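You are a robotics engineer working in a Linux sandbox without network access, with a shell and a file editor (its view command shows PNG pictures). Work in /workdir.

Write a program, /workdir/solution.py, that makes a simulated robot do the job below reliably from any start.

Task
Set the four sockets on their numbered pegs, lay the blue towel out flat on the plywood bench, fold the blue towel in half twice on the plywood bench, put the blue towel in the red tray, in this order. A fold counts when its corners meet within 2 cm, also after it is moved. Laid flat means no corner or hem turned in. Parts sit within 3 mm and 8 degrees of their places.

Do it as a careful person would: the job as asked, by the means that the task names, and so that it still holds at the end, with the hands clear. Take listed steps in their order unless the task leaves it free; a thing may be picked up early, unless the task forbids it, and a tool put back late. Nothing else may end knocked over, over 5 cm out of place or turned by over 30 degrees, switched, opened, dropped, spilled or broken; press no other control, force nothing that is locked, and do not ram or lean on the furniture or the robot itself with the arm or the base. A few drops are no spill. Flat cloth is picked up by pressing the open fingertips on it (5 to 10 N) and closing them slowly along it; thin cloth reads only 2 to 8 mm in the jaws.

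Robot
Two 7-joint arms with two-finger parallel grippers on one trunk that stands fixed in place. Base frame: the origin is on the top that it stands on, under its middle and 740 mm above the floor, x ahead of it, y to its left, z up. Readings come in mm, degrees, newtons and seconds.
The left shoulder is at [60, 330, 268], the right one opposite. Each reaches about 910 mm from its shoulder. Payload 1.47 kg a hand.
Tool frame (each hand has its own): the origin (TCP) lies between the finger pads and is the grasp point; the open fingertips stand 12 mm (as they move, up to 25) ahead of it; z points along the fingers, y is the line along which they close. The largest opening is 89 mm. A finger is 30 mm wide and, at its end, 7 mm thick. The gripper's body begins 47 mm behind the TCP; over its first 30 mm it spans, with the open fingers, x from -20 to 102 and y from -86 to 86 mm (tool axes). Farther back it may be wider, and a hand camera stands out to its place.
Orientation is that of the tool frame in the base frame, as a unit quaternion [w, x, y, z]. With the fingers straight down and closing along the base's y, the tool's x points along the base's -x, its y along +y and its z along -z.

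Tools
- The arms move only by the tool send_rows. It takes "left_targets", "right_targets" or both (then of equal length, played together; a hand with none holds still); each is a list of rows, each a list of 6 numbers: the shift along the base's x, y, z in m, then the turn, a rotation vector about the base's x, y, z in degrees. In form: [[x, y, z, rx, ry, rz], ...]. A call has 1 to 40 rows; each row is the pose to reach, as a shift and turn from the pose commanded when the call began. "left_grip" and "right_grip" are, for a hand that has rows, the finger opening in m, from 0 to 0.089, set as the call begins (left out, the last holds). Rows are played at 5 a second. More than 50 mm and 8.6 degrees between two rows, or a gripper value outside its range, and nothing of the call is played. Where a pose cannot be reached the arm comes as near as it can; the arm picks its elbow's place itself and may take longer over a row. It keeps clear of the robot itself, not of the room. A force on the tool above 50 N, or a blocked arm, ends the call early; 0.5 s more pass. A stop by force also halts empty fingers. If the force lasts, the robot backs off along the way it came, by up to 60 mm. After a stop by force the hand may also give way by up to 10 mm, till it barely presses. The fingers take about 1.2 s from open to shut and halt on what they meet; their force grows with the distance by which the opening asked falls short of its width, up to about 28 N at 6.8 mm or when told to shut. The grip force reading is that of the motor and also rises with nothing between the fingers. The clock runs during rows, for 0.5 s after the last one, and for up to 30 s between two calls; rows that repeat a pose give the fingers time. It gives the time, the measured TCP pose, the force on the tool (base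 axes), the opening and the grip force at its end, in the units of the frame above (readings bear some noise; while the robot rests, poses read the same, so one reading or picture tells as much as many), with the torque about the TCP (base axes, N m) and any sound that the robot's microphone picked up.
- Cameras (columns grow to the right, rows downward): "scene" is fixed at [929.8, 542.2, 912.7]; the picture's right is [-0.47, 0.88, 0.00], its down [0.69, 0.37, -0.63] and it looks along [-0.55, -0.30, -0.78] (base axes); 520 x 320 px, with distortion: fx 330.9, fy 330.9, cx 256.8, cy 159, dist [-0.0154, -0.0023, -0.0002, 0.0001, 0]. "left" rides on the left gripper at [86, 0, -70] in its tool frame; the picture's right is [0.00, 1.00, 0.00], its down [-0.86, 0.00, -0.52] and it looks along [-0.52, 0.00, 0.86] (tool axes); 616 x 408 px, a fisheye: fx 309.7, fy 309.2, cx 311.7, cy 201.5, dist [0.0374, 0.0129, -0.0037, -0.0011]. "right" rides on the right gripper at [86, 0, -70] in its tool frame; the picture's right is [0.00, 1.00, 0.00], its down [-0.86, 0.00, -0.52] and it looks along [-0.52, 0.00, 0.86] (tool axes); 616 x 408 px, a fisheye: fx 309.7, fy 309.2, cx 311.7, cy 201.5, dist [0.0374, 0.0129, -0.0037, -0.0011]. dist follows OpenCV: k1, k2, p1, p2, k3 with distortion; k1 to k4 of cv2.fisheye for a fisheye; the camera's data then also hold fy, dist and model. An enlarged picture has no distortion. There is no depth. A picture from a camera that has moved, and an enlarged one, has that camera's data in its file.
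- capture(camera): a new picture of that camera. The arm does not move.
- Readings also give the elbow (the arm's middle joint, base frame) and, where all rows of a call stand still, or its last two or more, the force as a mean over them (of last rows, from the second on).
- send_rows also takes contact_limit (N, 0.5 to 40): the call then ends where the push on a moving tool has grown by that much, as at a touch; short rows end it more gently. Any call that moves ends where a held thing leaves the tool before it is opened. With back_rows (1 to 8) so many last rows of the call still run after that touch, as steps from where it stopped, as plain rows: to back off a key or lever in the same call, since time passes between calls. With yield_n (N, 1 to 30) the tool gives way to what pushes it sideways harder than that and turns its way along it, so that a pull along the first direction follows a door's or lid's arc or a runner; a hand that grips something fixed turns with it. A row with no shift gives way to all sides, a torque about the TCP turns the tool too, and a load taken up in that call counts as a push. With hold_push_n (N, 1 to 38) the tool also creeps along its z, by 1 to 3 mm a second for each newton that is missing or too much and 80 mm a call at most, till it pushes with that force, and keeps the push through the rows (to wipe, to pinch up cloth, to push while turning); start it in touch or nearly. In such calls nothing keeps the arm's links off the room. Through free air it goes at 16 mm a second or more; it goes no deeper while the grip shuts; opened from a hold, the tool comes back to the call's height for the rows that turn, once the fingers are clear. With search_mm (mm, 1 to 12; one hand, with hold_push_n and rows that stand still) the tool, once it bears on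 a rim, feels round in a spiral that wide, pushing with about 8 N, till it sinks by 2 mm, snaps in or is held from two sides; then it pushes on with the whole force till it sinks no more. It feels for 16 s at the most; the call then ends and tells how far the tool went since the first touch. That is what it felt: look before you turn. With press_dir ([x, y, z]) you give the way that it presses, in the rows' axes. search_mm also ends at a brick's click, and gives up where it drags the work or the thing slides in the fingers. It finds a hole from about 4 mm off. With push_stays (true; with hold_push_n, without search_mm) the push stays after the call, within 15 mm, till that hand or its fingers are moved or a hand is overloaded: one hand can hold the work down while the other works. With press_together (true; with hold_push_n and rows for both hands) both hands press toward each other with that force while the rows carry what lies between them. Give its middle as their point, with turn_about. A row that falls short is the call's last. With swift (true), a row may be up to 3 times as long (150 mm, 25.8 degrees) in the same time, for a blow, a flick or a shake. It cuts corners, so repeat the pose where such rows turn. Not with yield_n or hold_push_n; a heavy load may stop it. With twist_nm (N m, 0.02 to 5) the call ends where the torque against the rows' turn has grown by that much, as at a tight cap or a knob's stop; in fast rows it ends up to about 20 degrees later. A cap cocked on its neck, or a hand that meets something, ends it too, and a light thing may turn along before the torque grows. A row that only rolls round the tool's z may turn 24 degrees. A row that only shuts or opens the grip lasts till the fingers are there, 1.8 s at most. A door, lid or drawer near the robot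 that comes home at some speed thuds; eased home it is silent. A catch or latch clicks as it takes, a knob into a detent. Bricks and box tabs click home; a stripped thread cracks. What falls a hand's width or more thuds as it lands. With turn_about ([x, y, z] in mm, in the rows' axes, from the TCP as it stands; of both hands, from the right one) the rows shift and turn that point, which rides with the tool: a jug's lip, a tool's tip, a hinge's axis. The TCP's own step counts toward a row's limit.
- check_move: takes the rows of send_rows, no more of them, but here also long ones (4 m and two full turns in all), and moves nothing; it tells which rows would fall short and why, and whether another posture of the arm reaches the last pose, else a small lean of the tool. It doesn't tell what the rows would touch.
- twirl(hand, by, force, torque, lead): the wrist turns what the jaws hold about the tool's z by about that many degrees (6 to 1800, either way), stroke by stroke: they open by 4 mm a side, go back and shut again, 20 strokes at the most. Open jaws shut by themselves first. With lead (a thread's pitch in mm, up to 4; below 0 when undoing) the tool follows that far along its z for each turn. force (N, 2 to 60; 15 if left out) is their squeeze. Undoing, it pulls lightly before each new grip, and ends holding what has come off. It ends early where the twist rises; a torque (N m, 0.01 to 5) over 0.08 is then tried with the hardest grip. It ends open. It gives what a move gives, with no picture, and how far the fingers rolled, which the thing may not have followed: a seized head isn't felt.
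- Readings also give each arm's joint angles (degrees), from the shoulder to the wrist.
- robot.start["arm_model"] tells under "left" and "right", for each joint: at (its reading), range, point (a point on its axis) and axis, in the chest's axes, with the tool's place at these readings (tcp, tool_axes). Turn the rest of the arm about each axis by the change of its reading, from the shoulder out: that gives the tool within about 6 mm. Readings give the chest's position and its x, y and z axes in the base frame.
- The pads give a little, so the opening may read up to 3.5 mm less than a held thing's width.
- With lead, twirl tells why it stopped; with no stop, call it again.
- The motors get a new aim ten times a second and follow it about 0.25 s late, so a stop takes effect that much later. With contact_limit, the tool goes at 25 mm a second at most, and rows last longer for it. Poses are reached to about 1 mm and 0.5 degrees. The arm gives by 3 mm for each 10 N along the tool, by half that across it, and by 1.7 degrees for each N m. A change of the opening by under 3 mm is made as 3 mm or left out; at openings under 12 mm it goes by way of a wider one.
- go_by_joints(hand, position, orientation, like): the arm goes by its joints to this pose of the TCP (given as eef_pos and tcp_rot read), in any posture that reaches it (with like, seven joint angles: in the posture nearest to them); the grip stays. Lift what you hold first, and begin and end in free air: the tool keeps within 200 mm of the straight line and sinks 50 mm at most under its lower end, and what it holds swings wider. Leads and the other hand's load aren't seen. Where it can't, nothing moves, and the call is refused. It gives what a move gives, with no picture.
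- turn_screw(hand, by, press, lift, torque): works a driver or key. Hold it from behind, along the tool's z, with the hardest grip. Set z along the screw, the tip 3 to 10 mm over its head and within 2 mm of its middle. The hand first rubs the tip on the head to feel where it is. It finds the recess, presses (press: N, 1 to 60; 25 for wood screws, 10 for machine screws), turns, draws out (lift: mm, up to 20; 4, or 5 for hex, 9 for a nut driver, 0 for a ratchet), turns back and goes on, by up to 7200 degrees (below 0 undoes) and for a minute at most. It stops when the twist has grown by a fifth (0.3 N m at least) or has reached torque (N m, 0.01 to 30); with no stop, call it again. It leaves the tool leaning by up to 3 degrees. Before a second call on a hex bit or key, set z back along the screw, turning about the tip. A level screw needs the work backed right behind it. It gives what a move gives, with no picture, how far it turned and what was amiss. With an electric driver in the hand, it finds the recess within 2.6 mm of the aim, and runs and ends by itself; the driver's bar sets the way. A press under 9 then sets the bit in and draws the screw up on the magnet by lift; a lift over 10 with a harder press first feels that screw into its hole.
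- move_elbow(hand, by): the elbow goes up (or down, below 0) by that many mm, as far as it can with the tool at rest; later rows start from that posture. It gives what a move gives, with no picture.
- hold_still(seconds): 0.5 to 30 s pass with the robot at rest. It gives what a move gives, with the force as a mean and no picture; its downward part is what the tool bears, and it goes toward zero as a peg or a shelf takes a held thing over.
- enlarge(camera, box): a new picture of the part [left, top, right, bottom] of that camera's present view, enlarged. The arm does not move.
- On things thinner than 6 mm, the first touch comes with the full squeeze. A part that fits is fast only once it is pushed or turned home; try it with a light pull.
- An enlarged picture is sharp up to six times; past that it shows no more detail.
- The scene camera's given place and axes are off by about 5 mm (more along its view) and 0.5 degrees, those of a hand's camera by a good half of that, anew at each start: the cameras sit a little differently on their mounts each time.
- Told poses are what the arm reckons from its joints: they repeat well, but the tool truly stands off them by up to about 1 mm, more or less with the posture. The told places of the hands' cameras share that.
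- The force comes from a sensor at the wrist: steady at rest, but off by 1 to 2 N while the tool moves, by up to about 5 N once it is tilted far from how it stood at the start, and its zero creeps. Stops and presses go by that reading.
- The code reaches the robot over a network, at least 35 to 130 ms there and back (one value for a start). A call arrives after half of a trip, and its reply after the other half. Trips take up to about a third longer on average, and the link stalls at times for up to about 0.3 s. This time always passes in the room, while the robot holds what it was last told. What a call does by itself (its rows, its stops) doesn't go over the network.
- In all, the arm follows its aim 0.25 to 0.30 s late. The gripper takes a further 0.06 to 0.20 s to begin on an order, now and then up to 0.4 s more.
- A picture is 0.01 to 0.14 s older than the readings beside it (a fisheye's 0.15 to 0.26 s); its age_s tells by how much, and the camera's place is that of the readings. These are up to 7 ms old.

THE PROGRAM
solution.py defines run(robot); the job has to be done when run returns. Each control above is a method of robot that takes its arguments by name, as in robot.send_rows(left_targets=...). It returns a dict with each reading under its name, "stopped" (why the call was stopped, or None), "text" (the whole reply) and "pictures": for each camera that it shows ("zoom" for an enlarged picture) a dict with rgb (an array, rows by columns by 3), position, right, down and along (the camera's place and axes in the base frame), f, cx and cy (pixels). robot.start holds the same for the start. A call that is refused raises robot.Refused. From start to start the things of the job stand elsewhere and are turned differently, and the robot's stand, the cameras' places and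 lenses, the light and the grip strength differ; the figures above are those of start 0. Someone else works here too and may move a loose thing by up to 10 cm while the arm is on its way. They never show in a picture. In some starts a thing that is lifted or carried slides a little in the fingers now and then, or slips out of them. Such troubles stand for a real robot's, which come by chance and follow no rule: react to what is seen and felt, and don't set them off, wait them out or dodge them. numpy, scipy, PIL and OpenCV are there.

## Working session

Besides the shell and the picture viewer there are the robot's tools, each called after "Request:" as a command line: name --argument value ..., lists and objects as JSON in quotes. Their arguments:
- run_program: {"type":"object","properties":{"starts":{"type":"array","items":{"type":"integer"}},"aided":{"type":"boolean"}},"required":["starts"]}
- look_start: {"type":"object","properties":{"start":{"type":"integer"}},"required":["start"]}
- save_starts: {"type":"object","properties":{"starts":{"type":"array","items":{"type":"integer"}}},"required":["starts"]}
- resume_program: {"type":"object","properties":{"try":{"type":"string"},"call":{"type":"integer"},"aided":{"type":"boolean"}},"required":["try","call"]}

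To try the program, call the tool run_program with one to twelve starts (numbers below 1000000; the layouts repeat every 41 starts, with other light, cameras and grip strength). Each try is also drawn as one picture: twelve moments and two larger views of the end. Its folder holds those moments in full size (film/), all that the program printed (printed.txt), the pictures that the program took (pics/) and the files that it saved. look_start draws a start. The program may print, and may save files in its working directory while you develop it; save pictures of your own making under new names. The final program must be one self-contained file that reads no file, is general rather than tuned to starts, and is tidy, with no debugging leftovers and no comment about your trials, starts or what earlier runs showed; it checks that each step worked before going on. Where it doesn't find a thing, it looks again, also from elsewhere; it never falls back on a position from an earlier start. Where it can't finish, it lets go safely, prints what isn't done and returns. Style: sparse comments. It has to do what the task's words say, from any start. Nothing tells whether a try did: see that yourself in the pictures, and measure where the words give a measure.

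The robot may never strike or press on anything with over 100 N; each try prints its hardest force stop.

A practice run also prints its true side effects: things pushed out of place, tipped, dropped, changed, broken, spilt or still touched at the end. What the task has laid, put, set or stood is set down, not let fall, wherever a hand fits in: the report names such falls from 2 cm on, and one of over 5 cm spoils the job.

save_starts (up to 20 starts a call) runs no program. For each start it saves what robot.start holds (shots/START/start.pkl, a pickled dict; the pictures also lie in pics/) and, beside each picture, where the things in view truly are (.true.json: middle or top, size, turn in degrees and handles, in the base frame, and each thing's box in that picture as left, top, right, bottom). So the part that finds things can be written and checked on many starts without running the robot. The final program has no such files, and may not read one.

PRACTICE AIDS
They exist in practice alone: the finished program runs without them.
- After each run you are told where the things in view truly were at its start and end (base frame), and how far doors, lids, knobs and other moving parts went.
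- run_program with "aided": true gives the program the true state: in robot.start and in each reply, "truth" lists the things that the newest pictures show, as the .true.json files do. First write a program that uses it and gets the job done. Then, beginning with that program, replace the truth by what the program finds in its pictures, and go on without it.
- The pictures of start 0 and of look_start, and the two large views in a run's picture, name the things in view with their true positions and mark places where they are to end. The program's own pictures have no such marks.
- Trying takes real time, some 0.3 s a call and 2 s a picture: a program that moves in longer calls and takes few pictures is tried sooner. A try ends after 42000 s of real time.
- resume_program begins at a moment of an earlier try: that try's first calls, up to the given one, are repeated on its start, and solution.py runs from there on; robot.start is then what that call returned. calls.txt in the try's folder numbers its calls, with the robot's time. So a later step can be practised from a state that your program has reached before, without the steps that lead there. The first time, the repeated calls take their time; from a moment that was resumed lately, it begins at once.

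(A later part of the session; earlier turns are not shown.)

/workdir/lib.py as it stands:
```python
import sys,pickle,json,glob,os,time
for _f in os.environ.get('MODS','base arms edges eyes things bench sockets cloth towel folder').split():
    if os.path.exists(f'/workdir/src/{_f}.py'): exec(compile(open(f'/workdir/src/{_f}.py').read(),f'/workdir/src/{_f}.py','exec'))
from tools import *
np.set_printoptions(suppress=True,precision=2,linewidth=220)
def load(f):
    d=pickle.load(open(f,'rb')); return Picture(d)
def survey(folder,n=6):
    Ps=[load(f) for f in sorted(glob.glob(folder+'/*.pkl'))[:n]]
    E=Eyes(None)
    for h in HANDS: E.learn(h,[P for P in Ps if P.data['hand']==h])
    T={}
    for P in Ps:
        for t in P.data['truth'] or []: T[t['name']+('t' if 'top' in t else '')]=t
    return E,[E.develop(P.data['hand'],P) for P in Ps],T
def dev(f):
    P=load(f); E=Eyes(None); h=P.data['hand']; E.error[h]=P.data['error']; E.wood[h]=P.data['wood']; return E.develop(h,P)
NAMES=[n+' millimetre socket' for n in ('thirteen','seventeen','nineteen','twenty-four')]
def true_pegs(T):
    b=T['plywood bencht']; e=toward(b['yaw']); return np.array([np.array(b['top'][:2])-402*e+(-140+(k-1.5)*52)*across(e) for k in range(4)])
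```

```bash
cd /workdir && ls runs | tail -30; time python3 rp.py 0 $(ls runs | grep '^136_' | sed 's/_start/_/')
```

```text
135_start306
135_start307
135_start308
135_start309
135_start310
135_start325
136_start311
136_start312
136_start313
136_start314
136_start315
136_start316
136_start317
136_start318
136_start319
136_start320
136_start321
136_start334
137_start130
137_start134
137_start214
137_start301
137_start302
137_start305
137_start309
137_start312
137_start314
137_start315
137_start316
137_start319
136_311 e 192:24% g C C C P g 354:98%/f0.6/s-18 g g 384:98%/f0.6/s13 g g e e e e e 566:26%/m6
136_312 e 142:25% g C C . . P C C P g 361:93%/f3.4/s-26 g g 415:98%/f1.5/s-27 g 434:99%/f1.5/s-22 g g 487:100%/f1.3/s-13 g g 544:100%/f1.4/s-14 g 563:100%/f1.5/s-12 g C C C C P C C P g !789! C C P C C P g 990:96%/f1.0/s13 g g 1028:92%/f1.2/s-26 . g 1068:97%/f1.0/s-9 g g P 1155:26%/m5 e e g 1224:25%/m4
136_313 e 147:24% g C C C C C C . P C P g 455:97%/f0.8/s21 g g 484:93%/f0.9/s-28 g 512:94%/f0.8/s-22 g g e e e e g e
136_314 171:24% e 187:24% g C C C C P C P g 421:95%/f4.4/s-21 g g 476:98%/f2.8/s-24 g 497:98%/f2.7/s-22 g g 560:97%/f3.1/s-9 g g 621:98%/f1.6/s-5 g 640:99%/f2.5/s-2 g C C P g !783! C P g 893:97%/f2.1/s-4 g 920:98%/f1.5/s2 . g !950! C C C C P g 1114:77% g g 1166:84%/f4.5/s-4 g g 1221:100%/f0.7/s0 g g 1251:99%/f0.6/s8 g g e e e
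136_315 e 181:24% g C C C P C P g 428:95%/f3.2/s-26 g g 493:98%/f1.6/s-8 g 515:98%/f1.4/s-5 g g 570:99%/f1.3/s-4 g g 628:100%/f1.4/s-12 g 655:100%/f1.5/s-12 g C C P C C C P g !891! C P C C P g 1078:95%/f3.7/s26 . g !1108! C C C . P g 1279:89%/f5.2/s-12 g g 1338:96%/f3.3/s-29 g g 1405:97%/f1.3/s-1 g g 1439:97%/f0.8/s18 g g P 1542:25%/m5 g
136_316 ? e e 208:26% 209:27% e 226:26% g C C C P C P g 442:97%/f3.1/s28 g g 496:95%/f3.0/s6 g g !523! C C C P g !638! C C C P g 772:95%/f2.0/s-14 g 805:95%/f1.4/s-13 g g !833! C C C C C P g 1001:93%/f2.4/s7 g 1031:98%/f1.1/s17 1034:96%/f2.2/s6 . 1059:98%/f1.1/s18 g g 1089:94%/f0.8/s-32 . g 1122:96%/f0.5/s24 g g 1149:97%/f0.7/s-15 g g P 1233:26%/m5 e e g 1320:25%/m8
136_317 ? e e 190:26% 190:26% e 210:25% g C C C P C P g 422:98%/f0.6/s11 g . 458:100%/f0.5/s-11 g g P 547:25%/m4 e e g 604:26%/m7
136_318 148:30% e 166:25% g C C P g 314:98%/f1.0/s25 g 340:99%/f0.5/s8 g g 371:98%/f0.5/s-13 g g P 457:26%/m4 e e g 537:25%/m4
136_319 e 169:25% g C C P C P g 367:93%/f4.1/s-33 g g !394! C C P C P g !568! C C P C C P g 785:97%/f0.9/s-5 g g 816:96%/f0.7/s16 g g !834! 852:97%/f0.7/s16 g . P 954:25%/m4 e e g e
136_320 e 175:27% g C C P g 328:98%/f0.6/s15 g g 358:93%/f0.7/s-35 g 388:95%/f0.6/s-27 g g P 481:26%/m3 e e g 562:25%/m3
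136_321 e 152:24% g C C C P g 325:98%/f0.6/s11 g g 364:99%/f0.6/s-10 g g e e e e g 539:25%/m3
136_334 238:25% e 255:24% g C C C P g 435:92%/f3.3/s14 g g 497:97%/f0.8/s18 g . 529:97%/f0.5/s-14 g g P 624:25%/m5 e e g 682:26%/m8
real	0m37.649s
user	0m35.991s
sys	0m1.987s
```

```bash
cd /workdir && cat exp/e30.py exp/e51.py exp/e80.py; cat tmp/hg3.py
```

```text
def _step(cls, *names):
    for name in names:
        def w(f, name=name):
            def g(self, *a, **k):
                log(f"[{self.arms.now['t']} #{_n[0]}] STEP {name}")
                try:
                    return f(self, *a, **k)
                except Trouble as e:
                    log(f"[{self.arms.now['t']} #{_n[0]}] TROUBLE in {name}: {e}"); raise
            return g
        setattr(cls, name, w(cls.__dict__[name]))
_step(TowelFolder, "gather", "take_peak", "spread", "fold", "stow", "flatten", "smooth"); _step(ClothHands, "catch", "unpinch")
def _watch(cls, *names):
    for name in names:
        def w(f, name=name):
            def g(self, *a, **k):
                try:
                    return f(self, *a, **k)
                except Trouble as e:
                    log(f"[{self.arms.now['t']} #{_n[0]}] TROUBLE in {name}: {e}"); raise
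            return g
        setattr(cls, name, w(cls.__dict__[name]))
_watch(TowelFolder, "look"); _watch(ClothHands, "take"); _watch(SocketSetter, "step")
_look3 = TowelFolder.look
def _look4(self):
    if self.arms.now["t"] > TMAX: raise SystemError("late")
    return _look3(self)
TowelFolder.look = _look4
TMAX = 9999
_ho = ClothHands.hoist
def _ho2(self, *a, **k):
    r = _ho(self, *a, **k); A = self.arms; snap(A, (*self.line()[0], a[0] / 2), 280); gaps(A, "   HANG"); return r
ClothHands.hoist = _ho2
_f1 = _fmt
def _fmt(v):
    if isinstance(v, Tail): return f"Tail({v.tip.round()} d{v.doubt:.1f})"
    return _f1(v)
trace(ClothHands, "find_tail", "tauten", "level", args=False)
_ft = ClothHands.find_tail
def _ft2(self, *a):
    r = _ft(self, *a)
    if truth(self.arms, "towel"): C = corners(self.arms); log("    TAIL", C[np.argsort(C[:, 2])[:2]].astype(int).tolist(), "hold z", max(self.arms.aim[h][2] for h in HANDS).round())
    return r
ClothHands.find_tail = _ft2
_adv = TowelFolder.advance
def _adv2(self, sheet):
    t = sheet.ends(); log("   BIAS", self.stretched, round(dist(t[0].xy, t[2].xy) - dist(t[1].xy, t[3].xy)))
    return _adv(self, sheet)
TowelFolder.advance = _adv2
import sys,re,glob,os,numpy as np
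np.set_printoptions(suppress=True,precision=0,linewidth=220)
def C(l): return np.array(eval(re.search(r'T (\[\[.*\]\])',l)[1]),float)
def U(v): return v/np.linalg.norm(v)
rows=[]
for d in sorted(sum((glob.glob(f'runs/{a}*') for a in sys.argv[1:]),[])):
    if not os.path.exists(d+'/log.txt'): continue
    L=open(d+'/log.txt').read().split('\n'); step=''; hang=span=None; peek=None; lev=0
    for i,l in enumerate(L):
        if re.search('STEP (gather|spread|flatten|smooth|fold)',l): step=l.split('STEP ')[1]; hang=span=None
        if 'PEEK T' in l: peek=C(l)
        if 'level  ->' in l: lev=float(l.split('->')[1])
        m=re.search(r'take  -> \{(\w+): \(\[(.*?)\]',l)
        if m: ph=m[1]; pp=np.array(m[2].split(),float)
        if 'tauten  ->' in l and step=='gather': span=float(l.split('->')[1])
        if 'HANG T' in l and step=='gather': hang=C(l)
        if 'LOOK' in l and span is not None:
            f=max(map(float,l.split('faults')[1].strip(' []').split())) if 'faults' in l else 0
            if hang is not None and peek is not None:
                top=np.argsort(-hang[:,2])[:2]; k=top[0]; b=3-k; pk=k^1
                rows.append((span,d[5:].replace('start',''),ph,hang[b,2],np.linalg.norm(hang[b]-hang[k]),np.linalg.norm(hang[k]-hang[pk]),np.linalg.norm(peek[k]-peek[pk]),np.linalg.norm(peek[k]-peek[b]),k,lev,f))
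            else: rows.append((span,d[5:].replace('start',''),ph,0,0,0,0,0,-1,lev,f))
            span=None
for r in sorted(rows): print('span %3.0f %-8s peak %-5s z %3.0f len %3.0f hem %3.0f | peek long %3.0f short %3.0f k%d lev %3.0f f %.1f'%r)
```

```bash
cd /workdir && cat runs/136_start314/printed.txt runs/136_start315/printed.txt; grep -h -A1 LOOK runs/137_start314/log.txt | cut -c1-420 | head -20; cat src/dbg2.py
```

```text
Setback at 783 s: a move was cut short: stopped in row 4 (right hand): the held thing left the tool; the commanded pose is now the measured one.
Setback at 950 s: the towel slipped.
Setback at 1362 s: no corner lies open.
Not done: laying out, folding and stowing the towel (the towel is not folded).
Setback at 891 s: the towel slipped.
Setback at 1108 s: a move was cut short: stopped in row 3 (right hand): the held thing left the tool; the commanded pose is now the measured one.
Setback at 1560 s: no corner lies open.
Not done: laying out, folding and stowing the towel (the towel is not folded).
[165.1 #27] LOOK Sheet(area 23.9 box 247x184 hid 0 ([378. 137.] a115 f13) ([451. 168.] a159 f31) ([512. 211.] a75 f13) ([487. 256.] a136 f17) ([427. 313.] a107 f13) ([289. 328.] a105 f13) ([224. 253.] a84 f6) ([319. 162.] a140 f19)) misfit [164, 89, 39] faults [20.1 20.  15.5 15.9]
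 T [[327, 192, 1], [485, 187, 1], [464, 232, 17], [237, 268, 1]] 0.25 72.0 01,23,03,12,02,13: [158, 230, 118, 52, 144, 261]
--
[330.4 #40] LOOK Sheet(area 96.6 box 464x288 hid 0 ([375. -67.] a96 f4) ([602.  91.] a89 f3) ([332. 441.] a102 f7) ([ 98. 281.] a85 f4)) misfit [16, 92, 139] faults [0.5 0.7 0.7 0.8]
 T [[97, 278, 5], [376, -73, 3], [607, 89, 4], [334, 444, 3]] 0.97 13.0 01,23,03,12,02,13: [448, 448, 289, 282, 544, 519]
--
[358.4 #43] LOOK Sheet(area 97.4 box 460x291 hid 0 ([370. -82.] a85 f4) ([598.  94.] a93 f4) ([338. 456.] a89 f3) ([109. 283.] a89 f3)) misfit [7, 88, 136] faults [0.4 0.4 0.4 0.4]
 T [[105, 281, 3], [371, -86, 3], [602, 93, 5], [337, 459, 2]] 0.97 7.0 01,23,03,12,02,13: [453, 452, 292, 292, 531, 546]
--
[446.6 #47] LOOK Sheet(area 25.3 box 231x150 hid 0 ([ 294. -193.] a87 f4) ([ 425. -132.] a89 f2) ([323.  72.] a88 f4) ([194.   7.] a89 f2)) misfit [136, 54, 3] faults [17.  17.  16.5 16.5]
 T [[294, -192, 1], [291, -196, 3], [296, -192, 4], [290, -188, 7]] 0.26 17.0 01,23,03,12,02,13: [5, 8, 8, 6, 4, 9]
--
[529.1 #51] LOOK Sheet(area 25.2 box 230x149 hid 0 ([672. 295.] a88 f4) ([790. 374.] a89 f3) ([664. 560.] a90 f3) ([546. 479.] a89 f4)) misfit [137, 55, 3] faults [16.9 16.9 16.8 16.8]
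 T [[552, 480, 13], [544, 479, 8], [544, 481, 7], [544, 475, 5]] 0.26 21.0 01,23,03,12,02,13: [9, 6, 12, 2, 10, 5]
def gaps(A, tag=""):
    if not truth(A, "towel"): return
    C = corners(A); log(tag, "T", C.astype(int).tolist(), truth(A, "towel")[0]["lies_open"], truth(A, "towel")[0]["top_z"], "01,23,03,12,02,13:", [round(dist(C[i], C[j])) for i, j in ((0, 1), (2, 3), (0, 3), (1, 2), (0, 2), (1, 3))])
_f0 = _fmt
def _fmt(v):
    if isinstance(v, Tip): return f"Tip({v.xy.round()} a{v.angle:.0f} f{v.flaw:.0f})"
    if isinstance(v, Sheet): return f"Sheet(area {v.area / 1314:.1f} box {dist(*v.box[:2]):.0f}x{dist(*v.box[1:3]):.0f} hid {len(v.hidden)} {' '.join(_fmt(t)[3:] for t in v.tips)})"
    if isinstance(v, Hem): return f"Hem({v.tip.xy.round()} {heading(v.along):.0f} free {v.free:.0f})"
    if isinstance(v, Overhang): return f"Over({v.keeper} skew {v.skew} edge {v.edge.round()} near {v.near.round()} far {v.far.round()})"
    if isinstance(v, Landing): return f"Land({v.end.round()} {v.angle} n {v.n.round(1)})"
    if isinstance(v, Tray): return f"Tray({v.middle.round()} {v.yaw} {v.sure})"
    return _f0(v)
_look = TowelFolder.look
def _look2(self):
    s = _look(self); log(f"[{self.arms.now['t']} #{_n[0]}] LOOK", _fmt(s), "misfit", [round(s.misfit(*d)) for d in ((450, 292), (292, 225), (225, 146))], "faults", s.faults().round(1)); gaps(self.arms); return s
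TowelFolder.look = _look2
_tray = Tray.__init__
def _tray2(self, *a):
    _tray(self, *a); log("TRAY", _fmt(self), [(t["top"], t["yaw"]) for t in truth(_A[0], "tray") if "top" in t])
Tray.__init__ = _tray2
SNAP = [True]
def _snapper(cls, name, z=80):
    f = cls.__dict__[name]
    def g(self, *a, **k):
        r = f(self, *a, **k)
        if SNAP[0]: snap(self.arms, (*self.centre, z), 380)
        return r
    setattr(cls, name, g)
trace(ClothHands, "lay", "take", "hoist", args=False); trace(Arms, "unwind")
_ov = TowelFolder.overhead
def _ov2(self, xy, z):
    r = _ov(self, xy, z)
    if z == 260: log(f"[{self.arms.now['t']} #{_n[0]} cpu0] peek"); gaps(self.arms, "   PEEK")
    return r
TowelFolder.overhead = _ov2
import os
def start_towel(robot, plan=True):
    W = Worker(robot); B = W.bench; F = TowelFolder(W)
    for h in HANDS: W.arms.withdraw(h, 120)
    W.arms.note(robot.capture(camera="scene"))
    b = [t for t in W.arms.now["truth"] if "bench" in t["name"]][0]; e = toward(b["yaw"])
    cam = robot.capture(camera="scene")["pictures"]["scene"]["position"]
    name = "/workdir/tmp/state_%d_%d_%d.pkl" % tuple(cam)
    B.rail = Rail(np.array(b["top"][:2]) - 402 * e - 140 * across(e), b["yaw"] + 90)
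    B.sockets = {k: Socket(k, at(B.rail.peg(k), 12)) for k in range(4)}
    if os.path.exists(name):
        bench, eyes, lens, tray = pickle.load(open(name, "rb"))
        B.__dict__.update(bench); W.eyes.error, W.eyes.wood = eyes; W.eyes.lens = {h: Picture(d) for h, d in lens.items()}
        F.tray = Tray.__new__(Tray); F.tray.__dict__.update(tray); F.hands.map_room(F.tray)
        C = corners(W.arms)[:, :2]; F.near, F.axis = C.mean(0), toward(90)
        if plan: F.plan_folds()
        return F
    F.begin()
    pickle.dump(({k: v for k, v in B.__dict__.items() if isinstance(v, np.ndarray)}, (W.eyes.error, W.eyes.wood), {h: p.data for h, p in W.eyes.lens.items()}, F.tray.__dict__), open(name, "wb"))
    return F
def raw(A, hand, half=45, point=None):
    rot = A.rot(hand); q = rot.inv().apply((tips_of(A.aim[hand]) if point is None else point) - A.pos(hand)) - CAMERA_AT
    c = CAMERA_AXES @ q; r = math.hypot(*c[:2]); uv = c[:2] / r * math.atan2(r, c[2]) * 312 + [310, 202]; k = min(200, max(52, half * 310 / np.linalg.norm(q)))
    uv = np.clip(uv, k, [616 - k, 408 - k])
    if A.moving: A.wait(0.5)
    A.note(A.robot.enlarge(camera=hand, box=[int(v) for v in (uv[0] - k, uv[1] - k, uv[0] + k, uv[1] + k)]))
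def quick(robot):
    W = Worker(robot); H = ClothHands(W); return W.arms, H
```

```bash
cd /workdir && python3 sum.py 132 133 134 135 137 | cut -c1-900
```

```text
132_start116 S@179 #34:24% GM unpinch #44:98%/f0.8 smooth #45:93%/f1.0 fold #49:26%/m4/g[8,13,10,13,8,8] stow #53:26%/m5/g[13,11,14,10,7,2] DONE END 572.1
132_start117 S@146 #30:24% GM unpinch #44:97%/f0.6 smooth #45:94%/f0.9 fold #49:26%/m6/g[6,9,12,14,9,14] stow #53:26%/m5/g[10,6,11,13,9,12] DONE END 544.0
132_start118 S@206 #37:27% GM M M M M M unpinch #76:97%/f1.0 flatten #78:96%/f0.6 smooth #79:93%/f0.8 fold !end late! END 874.9
132_start119 S@137 #27:26% GM M unpinch #44:96%/f1.9 spread unpinch #47:95%/f1.9 flatten #49:98%/f0.6 smooth #50:95%/f0.5 fold #54:27%/m11/g[29,15,34,13,20,19] GM M !a move was cut short: stopped in row 7 (right ha! GM M unpinch !end late! END 973.2
132_start121 S@196 #36:25% GM M unpinch #50:93%/f4.4 spread unpinch #53:93%/f3.1 spread unpinch #56:99%/f0.6 fold #60:26%/m5/g[6,9,17,7,9,14] stow #64:26%/m6/g[13,10,11,13,5,5] DONE END 741.4
132_start122 S@197 #33:24% GM unpinch #46:98%/f0.5 smooth #47:94%/f0.9 fold #51:26%/m3/g[8,16,14,9,4,16] stow #55:26%/m6/g[12,10,14,3,9,10] DONE END 588.1
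132_start123 S@156 #29:28% GM M M unpinch #53:66% GM unpinch #66:92%/f5.6 spread unpinch #69:93%/f2.9 spread unpinch #72:90%/f6.3 GM unpinch !end late! END 928.6
132_start124 S@135 #29:24% GM unpinch #42:94%/f2.9 flatten #44:96%/f0.8 smooth #45:92%/f1.7 flatten #47:91%/f2.3 spread unpinch #51:98%/f1.5 flatten #53:97%/f2.3 flatten #55:97%/f2.3 spread unpinch #58:99%/f0.8 fold #62:26%/m4/g[6,11,6,10,8,4] stow #66:26%/m5/g[7,17,17,6,5,13] DONE END 741.7
132_start126 S@127 #29:23% GM M unpinch #43:98%/f1.3 flatten #45:98%/f1.4 spread unpinch #48:98%/f1.2 flatten #50:98%/f0.9 smooth #51:93%/f1.1 fold #55:26%/m10/g[31,15,32,17,18,18] GM unpinch #68:79% GM !T slipped! GM unpinch !end late! END 1047.1
132_start127 S@145 #27:27% GM M M M unpinch #53:81% GM M unpinch !end late! END 788.2
132_start128 S@117 #27:25% GM unpinch #40:89%/f1.9 flatten #42:90%/f1.8 spread unpinch #45:98%/f0.8 fold #49:26%/m5/g[9,8,7,14,7,7] stow #53:26%/m5/g[10,15,16,12,7,8] DONE END 572.4
132_start129 !socket 13! END 264.0
133_start130 S@151 #28:25% GM M M unpinch #52:94%/f3.9 spread unpinch #55:97%/f1.6 spread unpinch #58:95%/f2.3 flatten #60:96%/f1.4 spread unpinch #63:100%/f0.5 fold #67:26%/m7/g[21,10,8,27,8,19] stow #71:26%/m6/g[11,15,15,14,5,11] DONE END 810.1
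133_start131 S@128 #27:22% GM unpinch #43:91%/f3.5 spread unpinch #46:94%/f2.3 flatten #48:96%/f1.2 spread unpinch #51:98%/f0.8 smooth #52:95%/f0.6 fold #56:25%/m6/g[14,14,9,20,7,7] stow #60:26%/m5/g[17,21,25,16,9,9] DONE END 684.4
133_start132 S@145 #27:24% GM M unpinch #54:98%/f0.6 smooth #55:98%/f0.5 fold #59:25%/m5/g[4,9,17,10,12,16] GM unpinch #69:97%/f0.8 fold #73:26%/m5/g[8,5,10,10,6,13] stow !end late! END 919.3
133_start133 S@193 #30:24% GM M unpinch #44:93%/f3.6 spread unpinch #47:99%/f0.7 fold #51:26%/m7/g[11,11,19,7,9,11] stow #55:26%/m5/g[15,11,15,13,5,7] Gcatch !no corner was caught! !end late! END 960.6
133_start134 S@121 #27:24% GM M unpinch #41:96%/f4.1 spread unpinch #44:98%/f2.4 spread unpinch #47:96%/f2.5 spread unpinch #50:96%/f2.8 flatten #52:95%/f2.6 GM M M unpinch !end late! END 856.8
133_start135 S@138 #27:26% GM M unpinch #55:98%/f0.8 smooth #56:98%/f0.6 fold #60:26%/m6/g[9,4,11,12,12,10] stow #64:25%/m6/g[5,8,6,10,9,2] DONE END 614.0
133_start136 S@142 #34:25% GM M M M M M !no corner lies open! Gcatch !a move was cut short: right hand out of reach, a! GM unpinch #74:75% spread !a move was cut short: stopped in row 6 (right ha! #77:18% GM unpinch !end late! END 941.3
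133_start137 S@148 #27:25% GM unpinch #37:97%/f0.7 smooth #38:96%/f0.6 fold #42:26%/m5/g[6,7,9,13,11,11] stow #46:26%/m5/g[10,5,9,9,5,6] DONE END 531.3
133_start138 S@123 #27:26% GM M unpinch #41:98%/f1.2 flatten #43:98%/f0.7 smooth #44:97%/f0.6 fold #48:25%/m3/g[9,3,2,12,4,11] stow #52:26%/m5/g[5,5,9,15,13,13] DONE END 591.2
133_start139 S@168 #35:25% GM unpinch #45:96%/f1.1 spread unpinch #48:98%/f1.6 flatten #50:98%/f1.3 spread !T slipped! GM M unpinch #72:98%/f0.8 fold #76:25%/m5/g[8,8,6,11,7,12] stow !end late! END 851.5
133_start140 S@130 #28:24% GM M unpinch #48:76% spread unpinch #51:97%/f1.8 spread unpinch #54:98%/f1.6 spread unpinch #57:98%/f1.5 GM M M M M unpinch !end late! END 968.9
133_start141 S@186 #34:25% GM unpinch #47:98%/f0.6 smooth #48:96%/f0.6 fold #52:26%/m4/g[7,3,7,6,4,5] stow #56:25%/m3/g[11,5,13,4,9,3] DONE END 591.0
134_start205 S@160 #27:28% GM unpinch #37:76% spread unpinch #40:99%/f0.6 smooth #43:94%/f0.6 fold #47:25%/m4/g[2,5,11,6,7,10] stow #51:26%/m5/g[6,4,9,5,4,7] DONE END 619.9
134_start206 S@172 #36:24% GM unpinch #49:98%/f0.6 smooth #52:92%/f0.8 smooth #55:97%/f0.5 fold #59:26%/m8/g[11,10,8,16,7,9] stow #63:26%/m5/g[12,14,16,12,5,8] DONE END 605.6
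134_start208 S@173 #36:24% GM M unpinch #50:96%/f1.3 flatten #52:96%/f0.7 smooth #55:92%/f0.9 smooth #58:96%/f0.6 fold #62:25%/m3/g[9,3,5,11,5,10] stow #66:25%/m3/g[4,10,5,10,7,3] DONE END 656.3
134_start209 S@148 #27:27% GM M unpinch #47:88%/f6.3 spread unpinch #50:98%/f0.9 smooth #53:99%/f0.6 fold #57:26%/m5/g[3,6,9,8,8,9] stow #61:25%/m4/g[7,5,6,11,6,8] DONE END 724.1
134_start210 S@160 #34:25% GM M M M M M unpinch #67:96%/f2.1 spread unpinch #70:99%/f1.2 spread unpinch #73:99%/f2.6 flatten !end late! END 769.6
134_start211 S@112 #27:24% Gcatch !a move was cut short: stopped in row 5 (right ha! #29:17% Gcatch !no corner was caught! #52:14% GM M unpinch #86:94%/f2.1 flatten #88:96%/f1.2 smooth #91:96%/f0.6 fold !end late! END 811.7
134_start212 S@235 #36:26% GM M M unpinch #57:95%/f1.4 flatten #59:98%/f0.6 smooth #62:100%/f0.6 fold #66:27%/m7/g[5,13,14] Gcatch !a move was cut short: stopped in row 8 (right ha! #68:24% GM M M unpinch !end late! END 1014.7
134_start213 S@126 #27:22% GM M unpinch #43:81% GM unpinch #56:80% spread unpinch #59:98%/f1.3 flatten #61:98%/f1.3 spread unpinch #64:98%/f1.1 smooth #67:94%/f1.0 fold !end late! END 842.6
134_start214 S@138 #27:24% GM M unpinch #41:97%/f2.4 spread unpinch #44:98%/f2.4 flatten #46:98%/f1.4 spread unpinch #49:96%/f4.0 spread unpinch #52:89%/f2.6 flatten #54:90%/f2.5 flatten #56:90%/f2.5 GM M M unpinch !end late! END 957.6
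134_start218 S@130 #30:25% GM unpinch #43:95%/f2.0 flatten #45:97%/f0.9 smooth #48:94%/f0.6 smooth #51:97%/f0.6 fold #55:26%/m8/g[9,4,8,10,8,10] stow #59:26%/m6/g[5,5,8,9,7,10] DONE END 595.4
134_start222 S@125 #28:24% GM M M M M M !no corner lies open! GM M M M M M !no corner lies open! GM M M M !a move was cut short: stopped in row 8 (right ha! !end late! END 1264.0
134_start235 S@165 #30:25% GM M unpinch #47:93%/f2.6 flatten #49:94%/f1.0 smooth #52:92%/f1.1 smooth #55:96%/f0.6 fold #59:26%/m6/g[2,5,8,7,5,9] stow #63:25%/m8/g[7,4,7,15,11,12] DONE END 703.2
135_start300 S@112 #27:25% GM M !T cannot be lifted there! Gcatch !a move was cut short: right hand out of reach, a! GM catch !a move was cut short: right hand out of reach, a! #48:60% GM unpinch #58:90%/f4.7 spread unpinch #61:99%/f0.5 smooth #64:95%/f0.6 fold #68:26%/m11 stow #72:26%/m10 DONE END 902.0
135_start301 S@123 #27:25% GM unpinch !a move was cut short: right hand out of reach, a! Gcatch !a move was cut short: right hand out of reach, a! Gcatch !a move was cut short: right hand out of reach, a! #37:15% GM M unpinch #57:96%/f3.1 spread unpinch #60:98%/f2.2 spread unpinch #63:98%/f2.2 spread unpinch #66:98%/f2.2 flatten #68:98%/f2.2 GM M M unpinch #92:96%/f3.0 flatten #94:97%/f2.9 spread unpinch #97:95%/f2.0 flatten #99:94%/f3.1 spread unpinch #102:88%/f5.9 spread unpinch #105:92%/f6.2 G!no corner lies open! !end T is not laid out and folded! END 1326.4
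135_start302 S@152 #34:27% GM unpinch #47:93%/f3.6 spread unpinch #50:95%/f2.8 flatten #52:95%/f2.6 spread unpinch #55:98%/f0.8 smooth #58:96%/f0.7 fold #62:25%/m5 stow #66:26%/m5 DONE END 698.4
135_start303 S@115 #27:25% GM unpinch #40:97%/f0.6 smooth #43:98%/f0.6 fold #47:26%/m5 stow #51:26%/m10 DONE END 503.2
135_start304 S@124 #33:24% GM unpinch #46:95%/f2.3 flatten #48:96%/f1.2 flatten #50:98%/f0.6 smooth #53:97%/f0.5 fold #57:26%/m7 stow #61:26%/m7 DONE END 564.1
135_start305 S@175 #34:25% GM M unpinch #54:89%/f5.3 spread unpinch #57:96%/f2.7 flatten #59:96%/f2.5 spread unpinch #62:98%/f1.0 smooth #65:96%/f0.5 fold #69:25%/m5 stow #73:25%/m8 DONE END 781.6
135_start306 S@124 #27:25% GM unpinch #40:98%/f0.6 smooth #43:96%/f0.6 fold #47:26%/m4 stow #51:26%/m6 DONE END 521.7
135_start307 S@114 #27:27% GM unpinch #40:98%/f0.5 smooth #43:94%/f0.8 fold #47:26%/m4 stow #51:25%/m10 DONE END 498.6
135_start308 S@126 #27:25% GM M M M unpinch #54:73% spread !the pinch is empty! #57:73% GM M catch !a move was cut short: right hand out of reach, a! GM M M M unpinch #96:93%/f1.7 flatten #98:97%/f1.5 spread !T slipped! GM !T slipped! !end T is not laid out and folded! END 1292.2
135_start309 S@109 #27:24% GM M unpinch #44:93%/f3.6 spread unpinch #47:98%/f1.5 flatten #49:99%/f1.5 spread unpinch #52:91%/f3.1 spread unpinch #55:100%/f1.3 flatten #57:100%/f1.2 smooth #60:97%/f1.1 fold #64:28% GM M unpinch #94:92%/f2.1 flatten #96:92%/f2.2 spread unpinch #99:91%/f4.0 spread unpinch #102:90%/f6.0 spread unpinch #105:99%/f1.4 smooth #108:96%/f1.3 fold #112:25%/m5 stow #116:26%/m6 DONE END 1474.7
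135_start310 S@119 #27:25% GM unpinch #43:97%/f0.9 smooth #46:94%/f0.7 smooth !T is out of reach! #47:94%/f0.7 fold #51:25%/m4 stow #55:25%/m4 DONE END 533.1
135_start325 S@125 #26:26% GM M M unpinch #44:84% spread !a move was cut short: stopped in row 3 (left han! #47:90%/f5.2 spread unpinch #50:92%/f4.6 spread !T slipped! GM unpinch #64:97%/f0.7 fold !T is out of reach! !end T is not laid out and folded! END 681.8
137_start130 S@150 #28:26% GM M untwist160 unpinch #45:85%/f5.7 spread !T slipped! GM M untwist-160 unpinch #60:72% spread unpinch #63:98%/f1.3 flatten !end late! END 708.5
137_start134 S@121 #27:24% GM M unpinch #41:97%/f0.6 smooth #44:98%/f0.6 fold #48:25%/m4/g[10,6,9,10,6,12] stow #52:26%/m5/g[8,10,5,12,7,9] DONE END 572.6
137_start214 S@137 #27:24% GM untwist-160 unpinch #40:87%/f3.4 spread !T slipped! GM M M untwist160 unpinch #65:83% spread unpinch !end late! END 742.2
137_start301 S@125 #27:25% GM M untwist-160 unpinch #41:85% spread unpinch #44:98%/f1.3 flatten #46:98%/f1.0 smooth #49:98%/f1.4 fold #53:26%/m6/g[6,9,21,14,17,16] GM untwist160 unpinch !end late! END 758.3
137_start302 S@118 #27:27% GM unpinch #37:96%/f2.2 flatten #39:98%/f1.2 spread !T slipped! GM M untwist-160 unpinch #63:86%/f7.8 spread unpinch #66:93%/f3.7 spread unpinch !end late! END 745.0
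137_start305 S@180 #34:25% GM M M untwist160 unpinch #55:74% spread unpinch #58:95%/f1.9 flatten !T is out of reach! #59:95%/f1.6 spread unpinch #62:91%/f2.9 flatten #64:92%/f2.6 spread unpinch #67:98%/f0.8 smooth !end late! END 711.2
137_start309 S@134 #28:24% GM M unpinch #45:97%/f1.5 flatten #47:98%/f1.3 spread unpinch #50:98%/f1.7 flatten #52:98%/f0.7 smooth #55:100%/f0.5 smooth #58:99%/f0.6 fold #62:26%/m6/g[3,5,9,5,5,7] stow !end late! END 744.4
137_start312 S@108 #27:25% GM M untwist160 unpinch #53:65% GM untwist-160 unpinch #66:82% spread unpinch #69:98%/f0.8 smooth !end late! END 702.6
137_start314 S@134 #27:24% GM unpinch #40:97%/f0.8 smooth #43:97%/f0.4 fold #47:25%/m3/g[5,8,8,6,4,9] stow #51:25%/m3/g[9,6,12,2,10,5] DONE END 529.1
137_start315 S@147 #28:24% GM M M untwist160 unpinch #49:80% spread !a move was cut short: stopped in row 16 (left ha! GM M M M M untwist160 unpinch !end late! END 1006.0
137_start316 S@112 #27:26% GM M M untwist-160 unpinch #51:82% GM untwist-160 unpinch #64:69% GM untwist-160 unpinch !end late! END 829.7
137_start319 S@218 #37:25% GM M unpinch #54:96%/f0.7 smooth #57:99%/f0.5 fold #61:26%/m6/g[4,7,10,7,7,8] stow #65:25%/m3/g[11,8,5,16,6,9] DONE END 685.7
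```

```bash
cd /workdir && nproc && cat > tmp/tr.py <<'EOF'
import sys,re,glob,numpy as np
rows=[]
for d in sorted(sum((glob.glob(f'runs/{a}*') for a in sys.argv[1:]),[])):
    L=open(d+'/log.txt').read().split('\n'); prev=None; act=[]; land=None; took=None
    for i,l in enumerate(L):
        m=re.search('STEP (gather|spread|flatten|smooth|fold)',l)
        if m: act.append(m[1])
        if 'TROUBLE' in l: act.append('!')
        m=re.search(r'lay  -> Land\(\[(.*?)\] (\d+) n \[(.*?)\]',l)
        if m: land=(np.array(m[1].split(),float),np.array(m[3].split(),float))
        m=re.search(r'LOOK Sheet\(area ([\d.]+)',l)
        if m and 'faults' in l:
            f=np.array(l.split('faults')[1].strip(' []').split(),float)
            tips=[(np.array(t[0].split(),float),int(t[1]),int(t[2])) for t in re.findall(r'\(\[(.*?)\] a(\d+) f(\d+)\)',l)]
            cur=(float(m[1]),f,tips,land)
            if prev and prev[0]>85 and len(act)==1 and act[0] in('spread','flatten'):
                T=prev[2]; mid=np.mean([t[0] for t in T],0); w=max(T,key=lambda t:t[2]); w2=max(tips,key=lambda t:t[2])
                rows.append((act[0],w[2],d[5:].replace('start',''),prev[1].max(),(w[0]-mid).round().tolist(),None if prev[3] is None else int((w[0]-mid)@prev[3][1]),land[1].tolist() if act[0]=='spread' else None,f.max(),w2[2],len(T)))
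            prev=cur; act=[]
for r in sorted(rows,key=lambda r:(r[0],r[6][0]>0 if r[6] else 0,r[1])): print('%-7s flaw %2d %-8s f%.1f at %s held %s n %s -> f%.1f flaw %d  (tips %d)'%r)
EOF
python3 tmp/tr.py 131 132 133 134 135 137
```

```text
2
flatten flaw  6 132_119  f1.9 at [-44.0, -253.0] held 116 n None -> f0.6 flaw 5  (tips 4)
flatten flaw  6 132_124  f1.5 at [240.0, 94.0] held 135 n None -> f2.3 flaw 6  (tips 4)
flatten flaw  6 132_124  f2.3 at [-39.0, -251.0] held 119 n None -> f2.3 flaw 6  (tips 4)
flatten flaw  6 133_131  f2.3 at [253.0, 85.0] held 151 n None -> f1.2 flaw 6  (tips 4)
flatten flaw  6 133_138  f1.2 at [246.0, -85.0] held 145 n None -> f0.7 flaw 5  (tips 4)
flatten flaw  6 135_302  f2.8 at [243.0, 85.0] held 143 n None -> f2.6 flaw 9  (tips 4)
flatten flaw  6 137_309  f1.7 at [-37.0, -254.0] held -122 n None -> f0.7 flaw 7  (tips 4)
flatten flaw  7 132_118  f1.0 at [248.0, -89.0] held 145 n None -> f0.6 flaw 5  (tips 4)
flatten flaw  7 132_124  f1.7 at [-37.0, -257.0] held 124 n None -> f2.3 flaw 5  (tips 4)
flatten flaw  7 132_128  f1.9 at [243.0, 91.0] held 140 n None -> f1.8 flaw 7  (tips 4)
flatten flaw  7 134_212  f1.4 at [-23.0, -248.0] held 130 n None -> f0.6 flaw 7  (tips 4)
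flatten flaw  7 135_305  f2.7 at [248.0, 83.0] held -149 n None -> f2.5 flaw 8  (tips 4)
flatten flaw  7 137_305  f2.9 at [234.0, 79.0] held 139 n None -> f2.6 flaw 5  (tips 4)
flatten flaw  8 134_211  f2.1 at [-142.0, 213.0] held 141 n None -> f1.2 flaw 6  (tips 4)
flatten flaw  9 133_139  f1.6 at [23.0, 258.0] held -136 n None -> f1.3 flaw 13  (tips 4)
flatten flaw  9 134_213  f1.3 at [-37.0, -257.0] held -124 n None -> f1.3 flaw 11  (tips 4)
flatten flaw  9 134_214  f2.5 at [14.0, 264.0] held 146 n None -> f2.5 flaw 9  (tips 4)
flatten flaw  9 134_218  f2.0 at [-125.0, 226.0] held 125 n None -> f0.9 flaw 7  (tips 4)
flatten flaw  9 135_304  f2.3 at [-116.0, 232.0] held 116 n None -> f1.2 flaw 10  (tips 4)
flatten flaw 10 132_124  f2.9 at [-28.0, -253.0] held 129 n None -> f0.8 flaw 5  (tips 4)
flatten flaw 10 132_126  f1.2 at [250.0, 71.0] held 157 n None -> f0.9 flaw 9  (tips 4)
flatten flaw 10 134_214  f2.4 at [-242.0, -92.0] held -138 n None -> f1.4 flaw 14  (tips 4)
flatten flaw 10 135_304  f1.2 at [-148.0, -199.0] held 147 n None -> f0.6 flaw 5  (tips 4)
flatten flaw 11 133_130  f2.3 at [244.0, 73.0] held 150 n None -> f1.4 flaw 6  (tips 4)
flatten flaw 11 134_214  f2.6 at [18.0, 260.0] held 141 n None -> f2.5 flaw 9  (tips 4)
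flatten flaw 12 134_208  f1.3 at [247.0, -88.0] held 144 n None -> f0.7 flaw 6  (tips 4)
flatten flaw 12 135_309  f2.1 at [30.0, 250.0] held -126 n None -> f2.2 flaw 14  (tips 4)
flatten flaw 13 132_126  f1.3 at [-29.0, 258.0] held 131 n None -> f1.4 flaw 10  (tips 4)
flatten flaw 13 135_309  f1.3 at [40.0, 259.0] held 122 n None -> f1.2 flaw 11  (tips 4)
flatten flaw 13 137_301  f1.3 at [84.0, 248.0] held 148 n None -> f1.0 flaw 10  (tips 4)
flatten flaw 13 137_302  f2.2 at [-16.0, -244.0] held 133 n None -> f1.2 flaw 11  (tips 4)
flatten flaw 14 135_308  f1.7 at [-138.0, -212.0] held -138 n None -> f1.5 flaw 11  (tips 4)
flatten flaw 14 137_309  f1.5 at [-28.0, -253.0] held 129 n None -> f1.3 flaw 12  (tips 4)
flatten flaw 16 133_134  f2.8 at [-237.0, -96.0] held -132 n None -> f2.6 flaw 13  (tips 4)
flatten flaw 16 135_301  f2.2 at [-189.0, -41.0] held -126 n None -> f2.2 flaw 15  (tips 5)
flatten flaw 16 135_301  f3.0 at [56.0, 238.0] held -97 n None -> f2.9 flaw 16  (tips 4)
flatten flaw 16 135_309  f1.5 at [34.0, 252.0] held 124 n None -> f1.5 flaw 16  (tips 4)
flatten flaw 19 135_301  f2.0 at [24.0, 192.0] held -95 n None -> f3.1 flaw 17  (tips 5)
flatten flaw 26 134_235  f2.6 at [-125.0, -228.0] held 124 n None -> f1.0 flaw 7  (tips 4)
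spread  flaw  5 137_305  f2.6 at [-48.0, -262.0] held 118 n [-0.8, 0.6] -> f0.8 flaw 5  (tips 4)
spread  flaw  6 132_124  f2.3 at [-39.0, -252.0] held 120 n [-0.8, 0.6] -> f0.8 flaw 6  (tips 4)
spread  flaw  6 133_130  f1.4 at [250.0, 70.0] held 157 n [-0.8, 0.6] -> f0.5 flaw 5  (tips 4)
spread  flaw  6 133_131  f1.2 at [22.0, 264.0] held -140 n [-0.8, 0.6] -> f0.8 flaw 6  (tips 4)
spread  flaw  7 132_128  f1.8 at [244.0, 94.0] held 138 n [-0.8, 0.6] -> f0.8 flaw 5  (tips 4)
spread  flaw  9 132_121  f3.1 at [239.0, 90.0] held 137 n [-0.8, 0.6] -> f0.6 flaw 6  (tips 4)
spread  flaw  9 133_133  f3.6 at [238.0, 93.0] held 134 n [-0.8, 0.6] -> f0.7 flaw 6  (tips 4)
spread  flaw  9 135_302  f2.6 at [245.0, 80.0] held 147 n [-0.6, 0.8] -> f0.8 flaw 8  (tips 4)
spread  flaw  9 135_309  f3.6 at [46.0, 242.0] held -108 n [-0.8, 0.6] -> f1.5 flaw 16  (tips 4)
spread  flaw  9 135_309  f3.1 at [44.0, 252.0] held -116 n [-0.8, 0.6] -> f1.3 flaw 13  (tips 4)
spread  flaw 11 134_213  f1.3 at [-40.0, -260.0] held -124 n [-0.8, 0.6] -> f1.1 flaw 10  (tips 4)
spread  flaw 12 137_309  f1.3 at [-24.0, -255.0] held 133 n [-0.8, 0.6] -> f1.7 flaw 6  (tips 4)
spread  flaw 13 134_209  f6.3 at [222.0, 104.0] held 114 n [-0.6, 0.8] -> f0.9 flaw 7  (tips 4)
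spread  flaw 13 134_214  f4.0 at [-234.0, -104.0] held -124 n [-0.8, 0.6] -> f2.6 flaw 11  (tips 4)
spread  flaw 13 135_309  f6.0 at [72.0, 236.0] held -83 n [-0.6, 0.8] -> f1.4 flaw 12  (tips 4)
spread  flaw 16 135_305  f5.3 at [226.0, 106.0] held 117 n [-0.8, 0.6] -> f2.7 flaw 7  (tips 4)
spread  flaw 21 137_302  f7.8 at [169.0, 45.0] held 107 n [-0.6, 0.8] -> f3.7 flaw 7  (tips 5)
spread  flaw  5 132_124  f2.3 at [-40.0, -254.0] held 121 n [0.8, -0.6] -> f1.5 flaw 6  (tips 4)
spread  flaw  6 133_131  f3.5 at [229.0, -95.0] held 126 n [0.8, -0.6] -> f2.3 flaw 6  (tips 4)
spread  flaw  6 137_305  f1.6 at [-244.0, -68.0] held 154 n [0.8, -0.6] -> f2.9 flaw 7  (tips 4)
spread  flaw  8 132_119  f1.9 at [38.0, -249.0] held -119 n [0.8, -0.6] -> f1.9 flaw 6  (tips 4)
spread  flaw  8 135_305  f2.5 at [248.0, 80.0] held -150 n [0.8, -0.6] -> f1.0 flaw 8  (tips 4)
spread  flaw  9 132_121  f4.4 at [62.0, 237.0] held -93 n [0.8, -0.6] -> f3.1 flaw 9  (tips 4)
spread  flaw  9 134_214  f2.4 at [38.0, -249.0] held -118 n [0.8, -0.6] -> f2.4 flaw 10  (tips 4)
spread  flaw 10 132_126  f1.4 at [-20.0, 255.0] held 137 n [0.8, -0.6] -> f1.2 flaw 10  (tips 4)
spread  flaw 11 133_130  f1.6 at [37.0, 252.0] held -121 n [0.8, -0.6] -> f2.3 flaw 11  (tips 4)
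spread  flaw 11 133_139  f1.1 at [8.0, 252.0] held -144 n [0.8, -0.6] -> f1.6 flaw 9  (tips 4)
spread  flaw 12 132_123  f2.9 at [35.0, 244.0] held -118 n [0.8, -0.6] -> f6.3 flaw 16  (tips 4)
spread  flaw 12 133_130  f3.9 at [241.0, 93.0] held 136 n [0.8, -0.6] -> f1.6 flaw 11  (tips 4)
spread  flaw 12 134_210  f1.2 at [-244.0, -84.0] held -145 n [0.8, -0.6] -> f2.6 flaw 11  (tips 4)
spread  flaw 13 132_123  f5.6 at [50.0, 226.0] held -95 n [0.8, -0.6] -> f2.9 flaw 12  (tips 4)
spread  flaw 13 133_134  f4.1 at [232.0, -102.0] held 124 n [0.8, -0.6] -> f2.4 flaw 19  (tips 4)
spread  flaw 13 135_309  f4.0 at [48.0, 244.0] held -108 n [0.8, -0.6] -> f6.0 flaw 13  (tips 4)
spread  flaw 14 134_210  f2.1 at [42.0, -251.0] held -116 n [0.8, -0.6] -> f1.2 flaw 12  (tips 4)
spread  flaw 14 134_214  f1.4 at [-242.0, -68.0] held -153 n [0.8, -0.6] -> f4.0 flaw 13  (tips 4)
spread  flaw 14 135_309  f2.2 at [24.0, 253.0] held -132 n [0.8, -0.6] -> f4.0 flaw 13  (tips 4)
spread  flaw 14 135_325  f5.2 at [-134.0, -201.0] held -93 n [0.9, -0.5] -> f4.6 flaw 8  (tips 4)
spread  flaw 15 133_140  f1.8 at [-116.0, 226.0] held -116 n [1.0, -0.0] -> f1.6 flaw 16  (tips 4)
spread  flaw 15 135_301  f3.1 at [-8.0, -185.0] held -117 n [0.8, -0.6] -> f2.2 flaw 15  (tips 5)
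spread  flaw 15 135_301  f2.2 at [-182.0, -87.0] held -93 n [0.8, -0.6] -> f2.2 flaw 15  (tips 5)
spread  flaw 15 135_301  f2.2 at [-235.0, -63.0] held -150 n [0.8, -0.6] -> f2.2 flaw 16  (tips 4)
spread  flaw 15 135_301  f5.9 at [78.0, 229.0] held -74 n [0.8, -0.6] -> f6.2 flaw 15  (tips 4)
spread  flaw 16 133_140  f1.6 at [-125.0, 224.0] held -125 n [1.0, -0.0] -> f1.5 flaw 15  (tips 4)
spread  flaw 16 135_301  f2.9 at [58.0, 244.0] held -99 n [0.8, -0.6] -> f2.0 flaw 19  (tips 4)
spread  flaw 16 135_309  f1.5 at [34.0, 254.0] held 125 n [0.8, -0.6] -> f3.1 flaw 9  (tips 4)
spread  flaw 17 135_301  f3.1 at [72.0, 238.0] held -85 n [0.8, -0.6] -> f5.9 flaw 15  (tips 4)
spread  flaw 19 133_134  f2.4 at [-190.0, -44.0] held -125 n [0.8, -0.6] -> f2.5 flaw 20  (tips 5)
spread  flaw 20 133_134  f2.5 at [-185.0, -61.0] held -111 n [0.8, -0.6] -> f2.8 flaw 16  (tips 5)
spread  flaw 20 135_300  f4.7 at [-95.0, 203.0] held -95 n [1.0, -0.0] -> f0.5 flaw 5  (tips 4)
spread  flaw 20 135_302  f3.6 at [89.0, 212.0] held -55 n [0.8, -0.6] -> f2.8 flaw 6  (tips 4)
```

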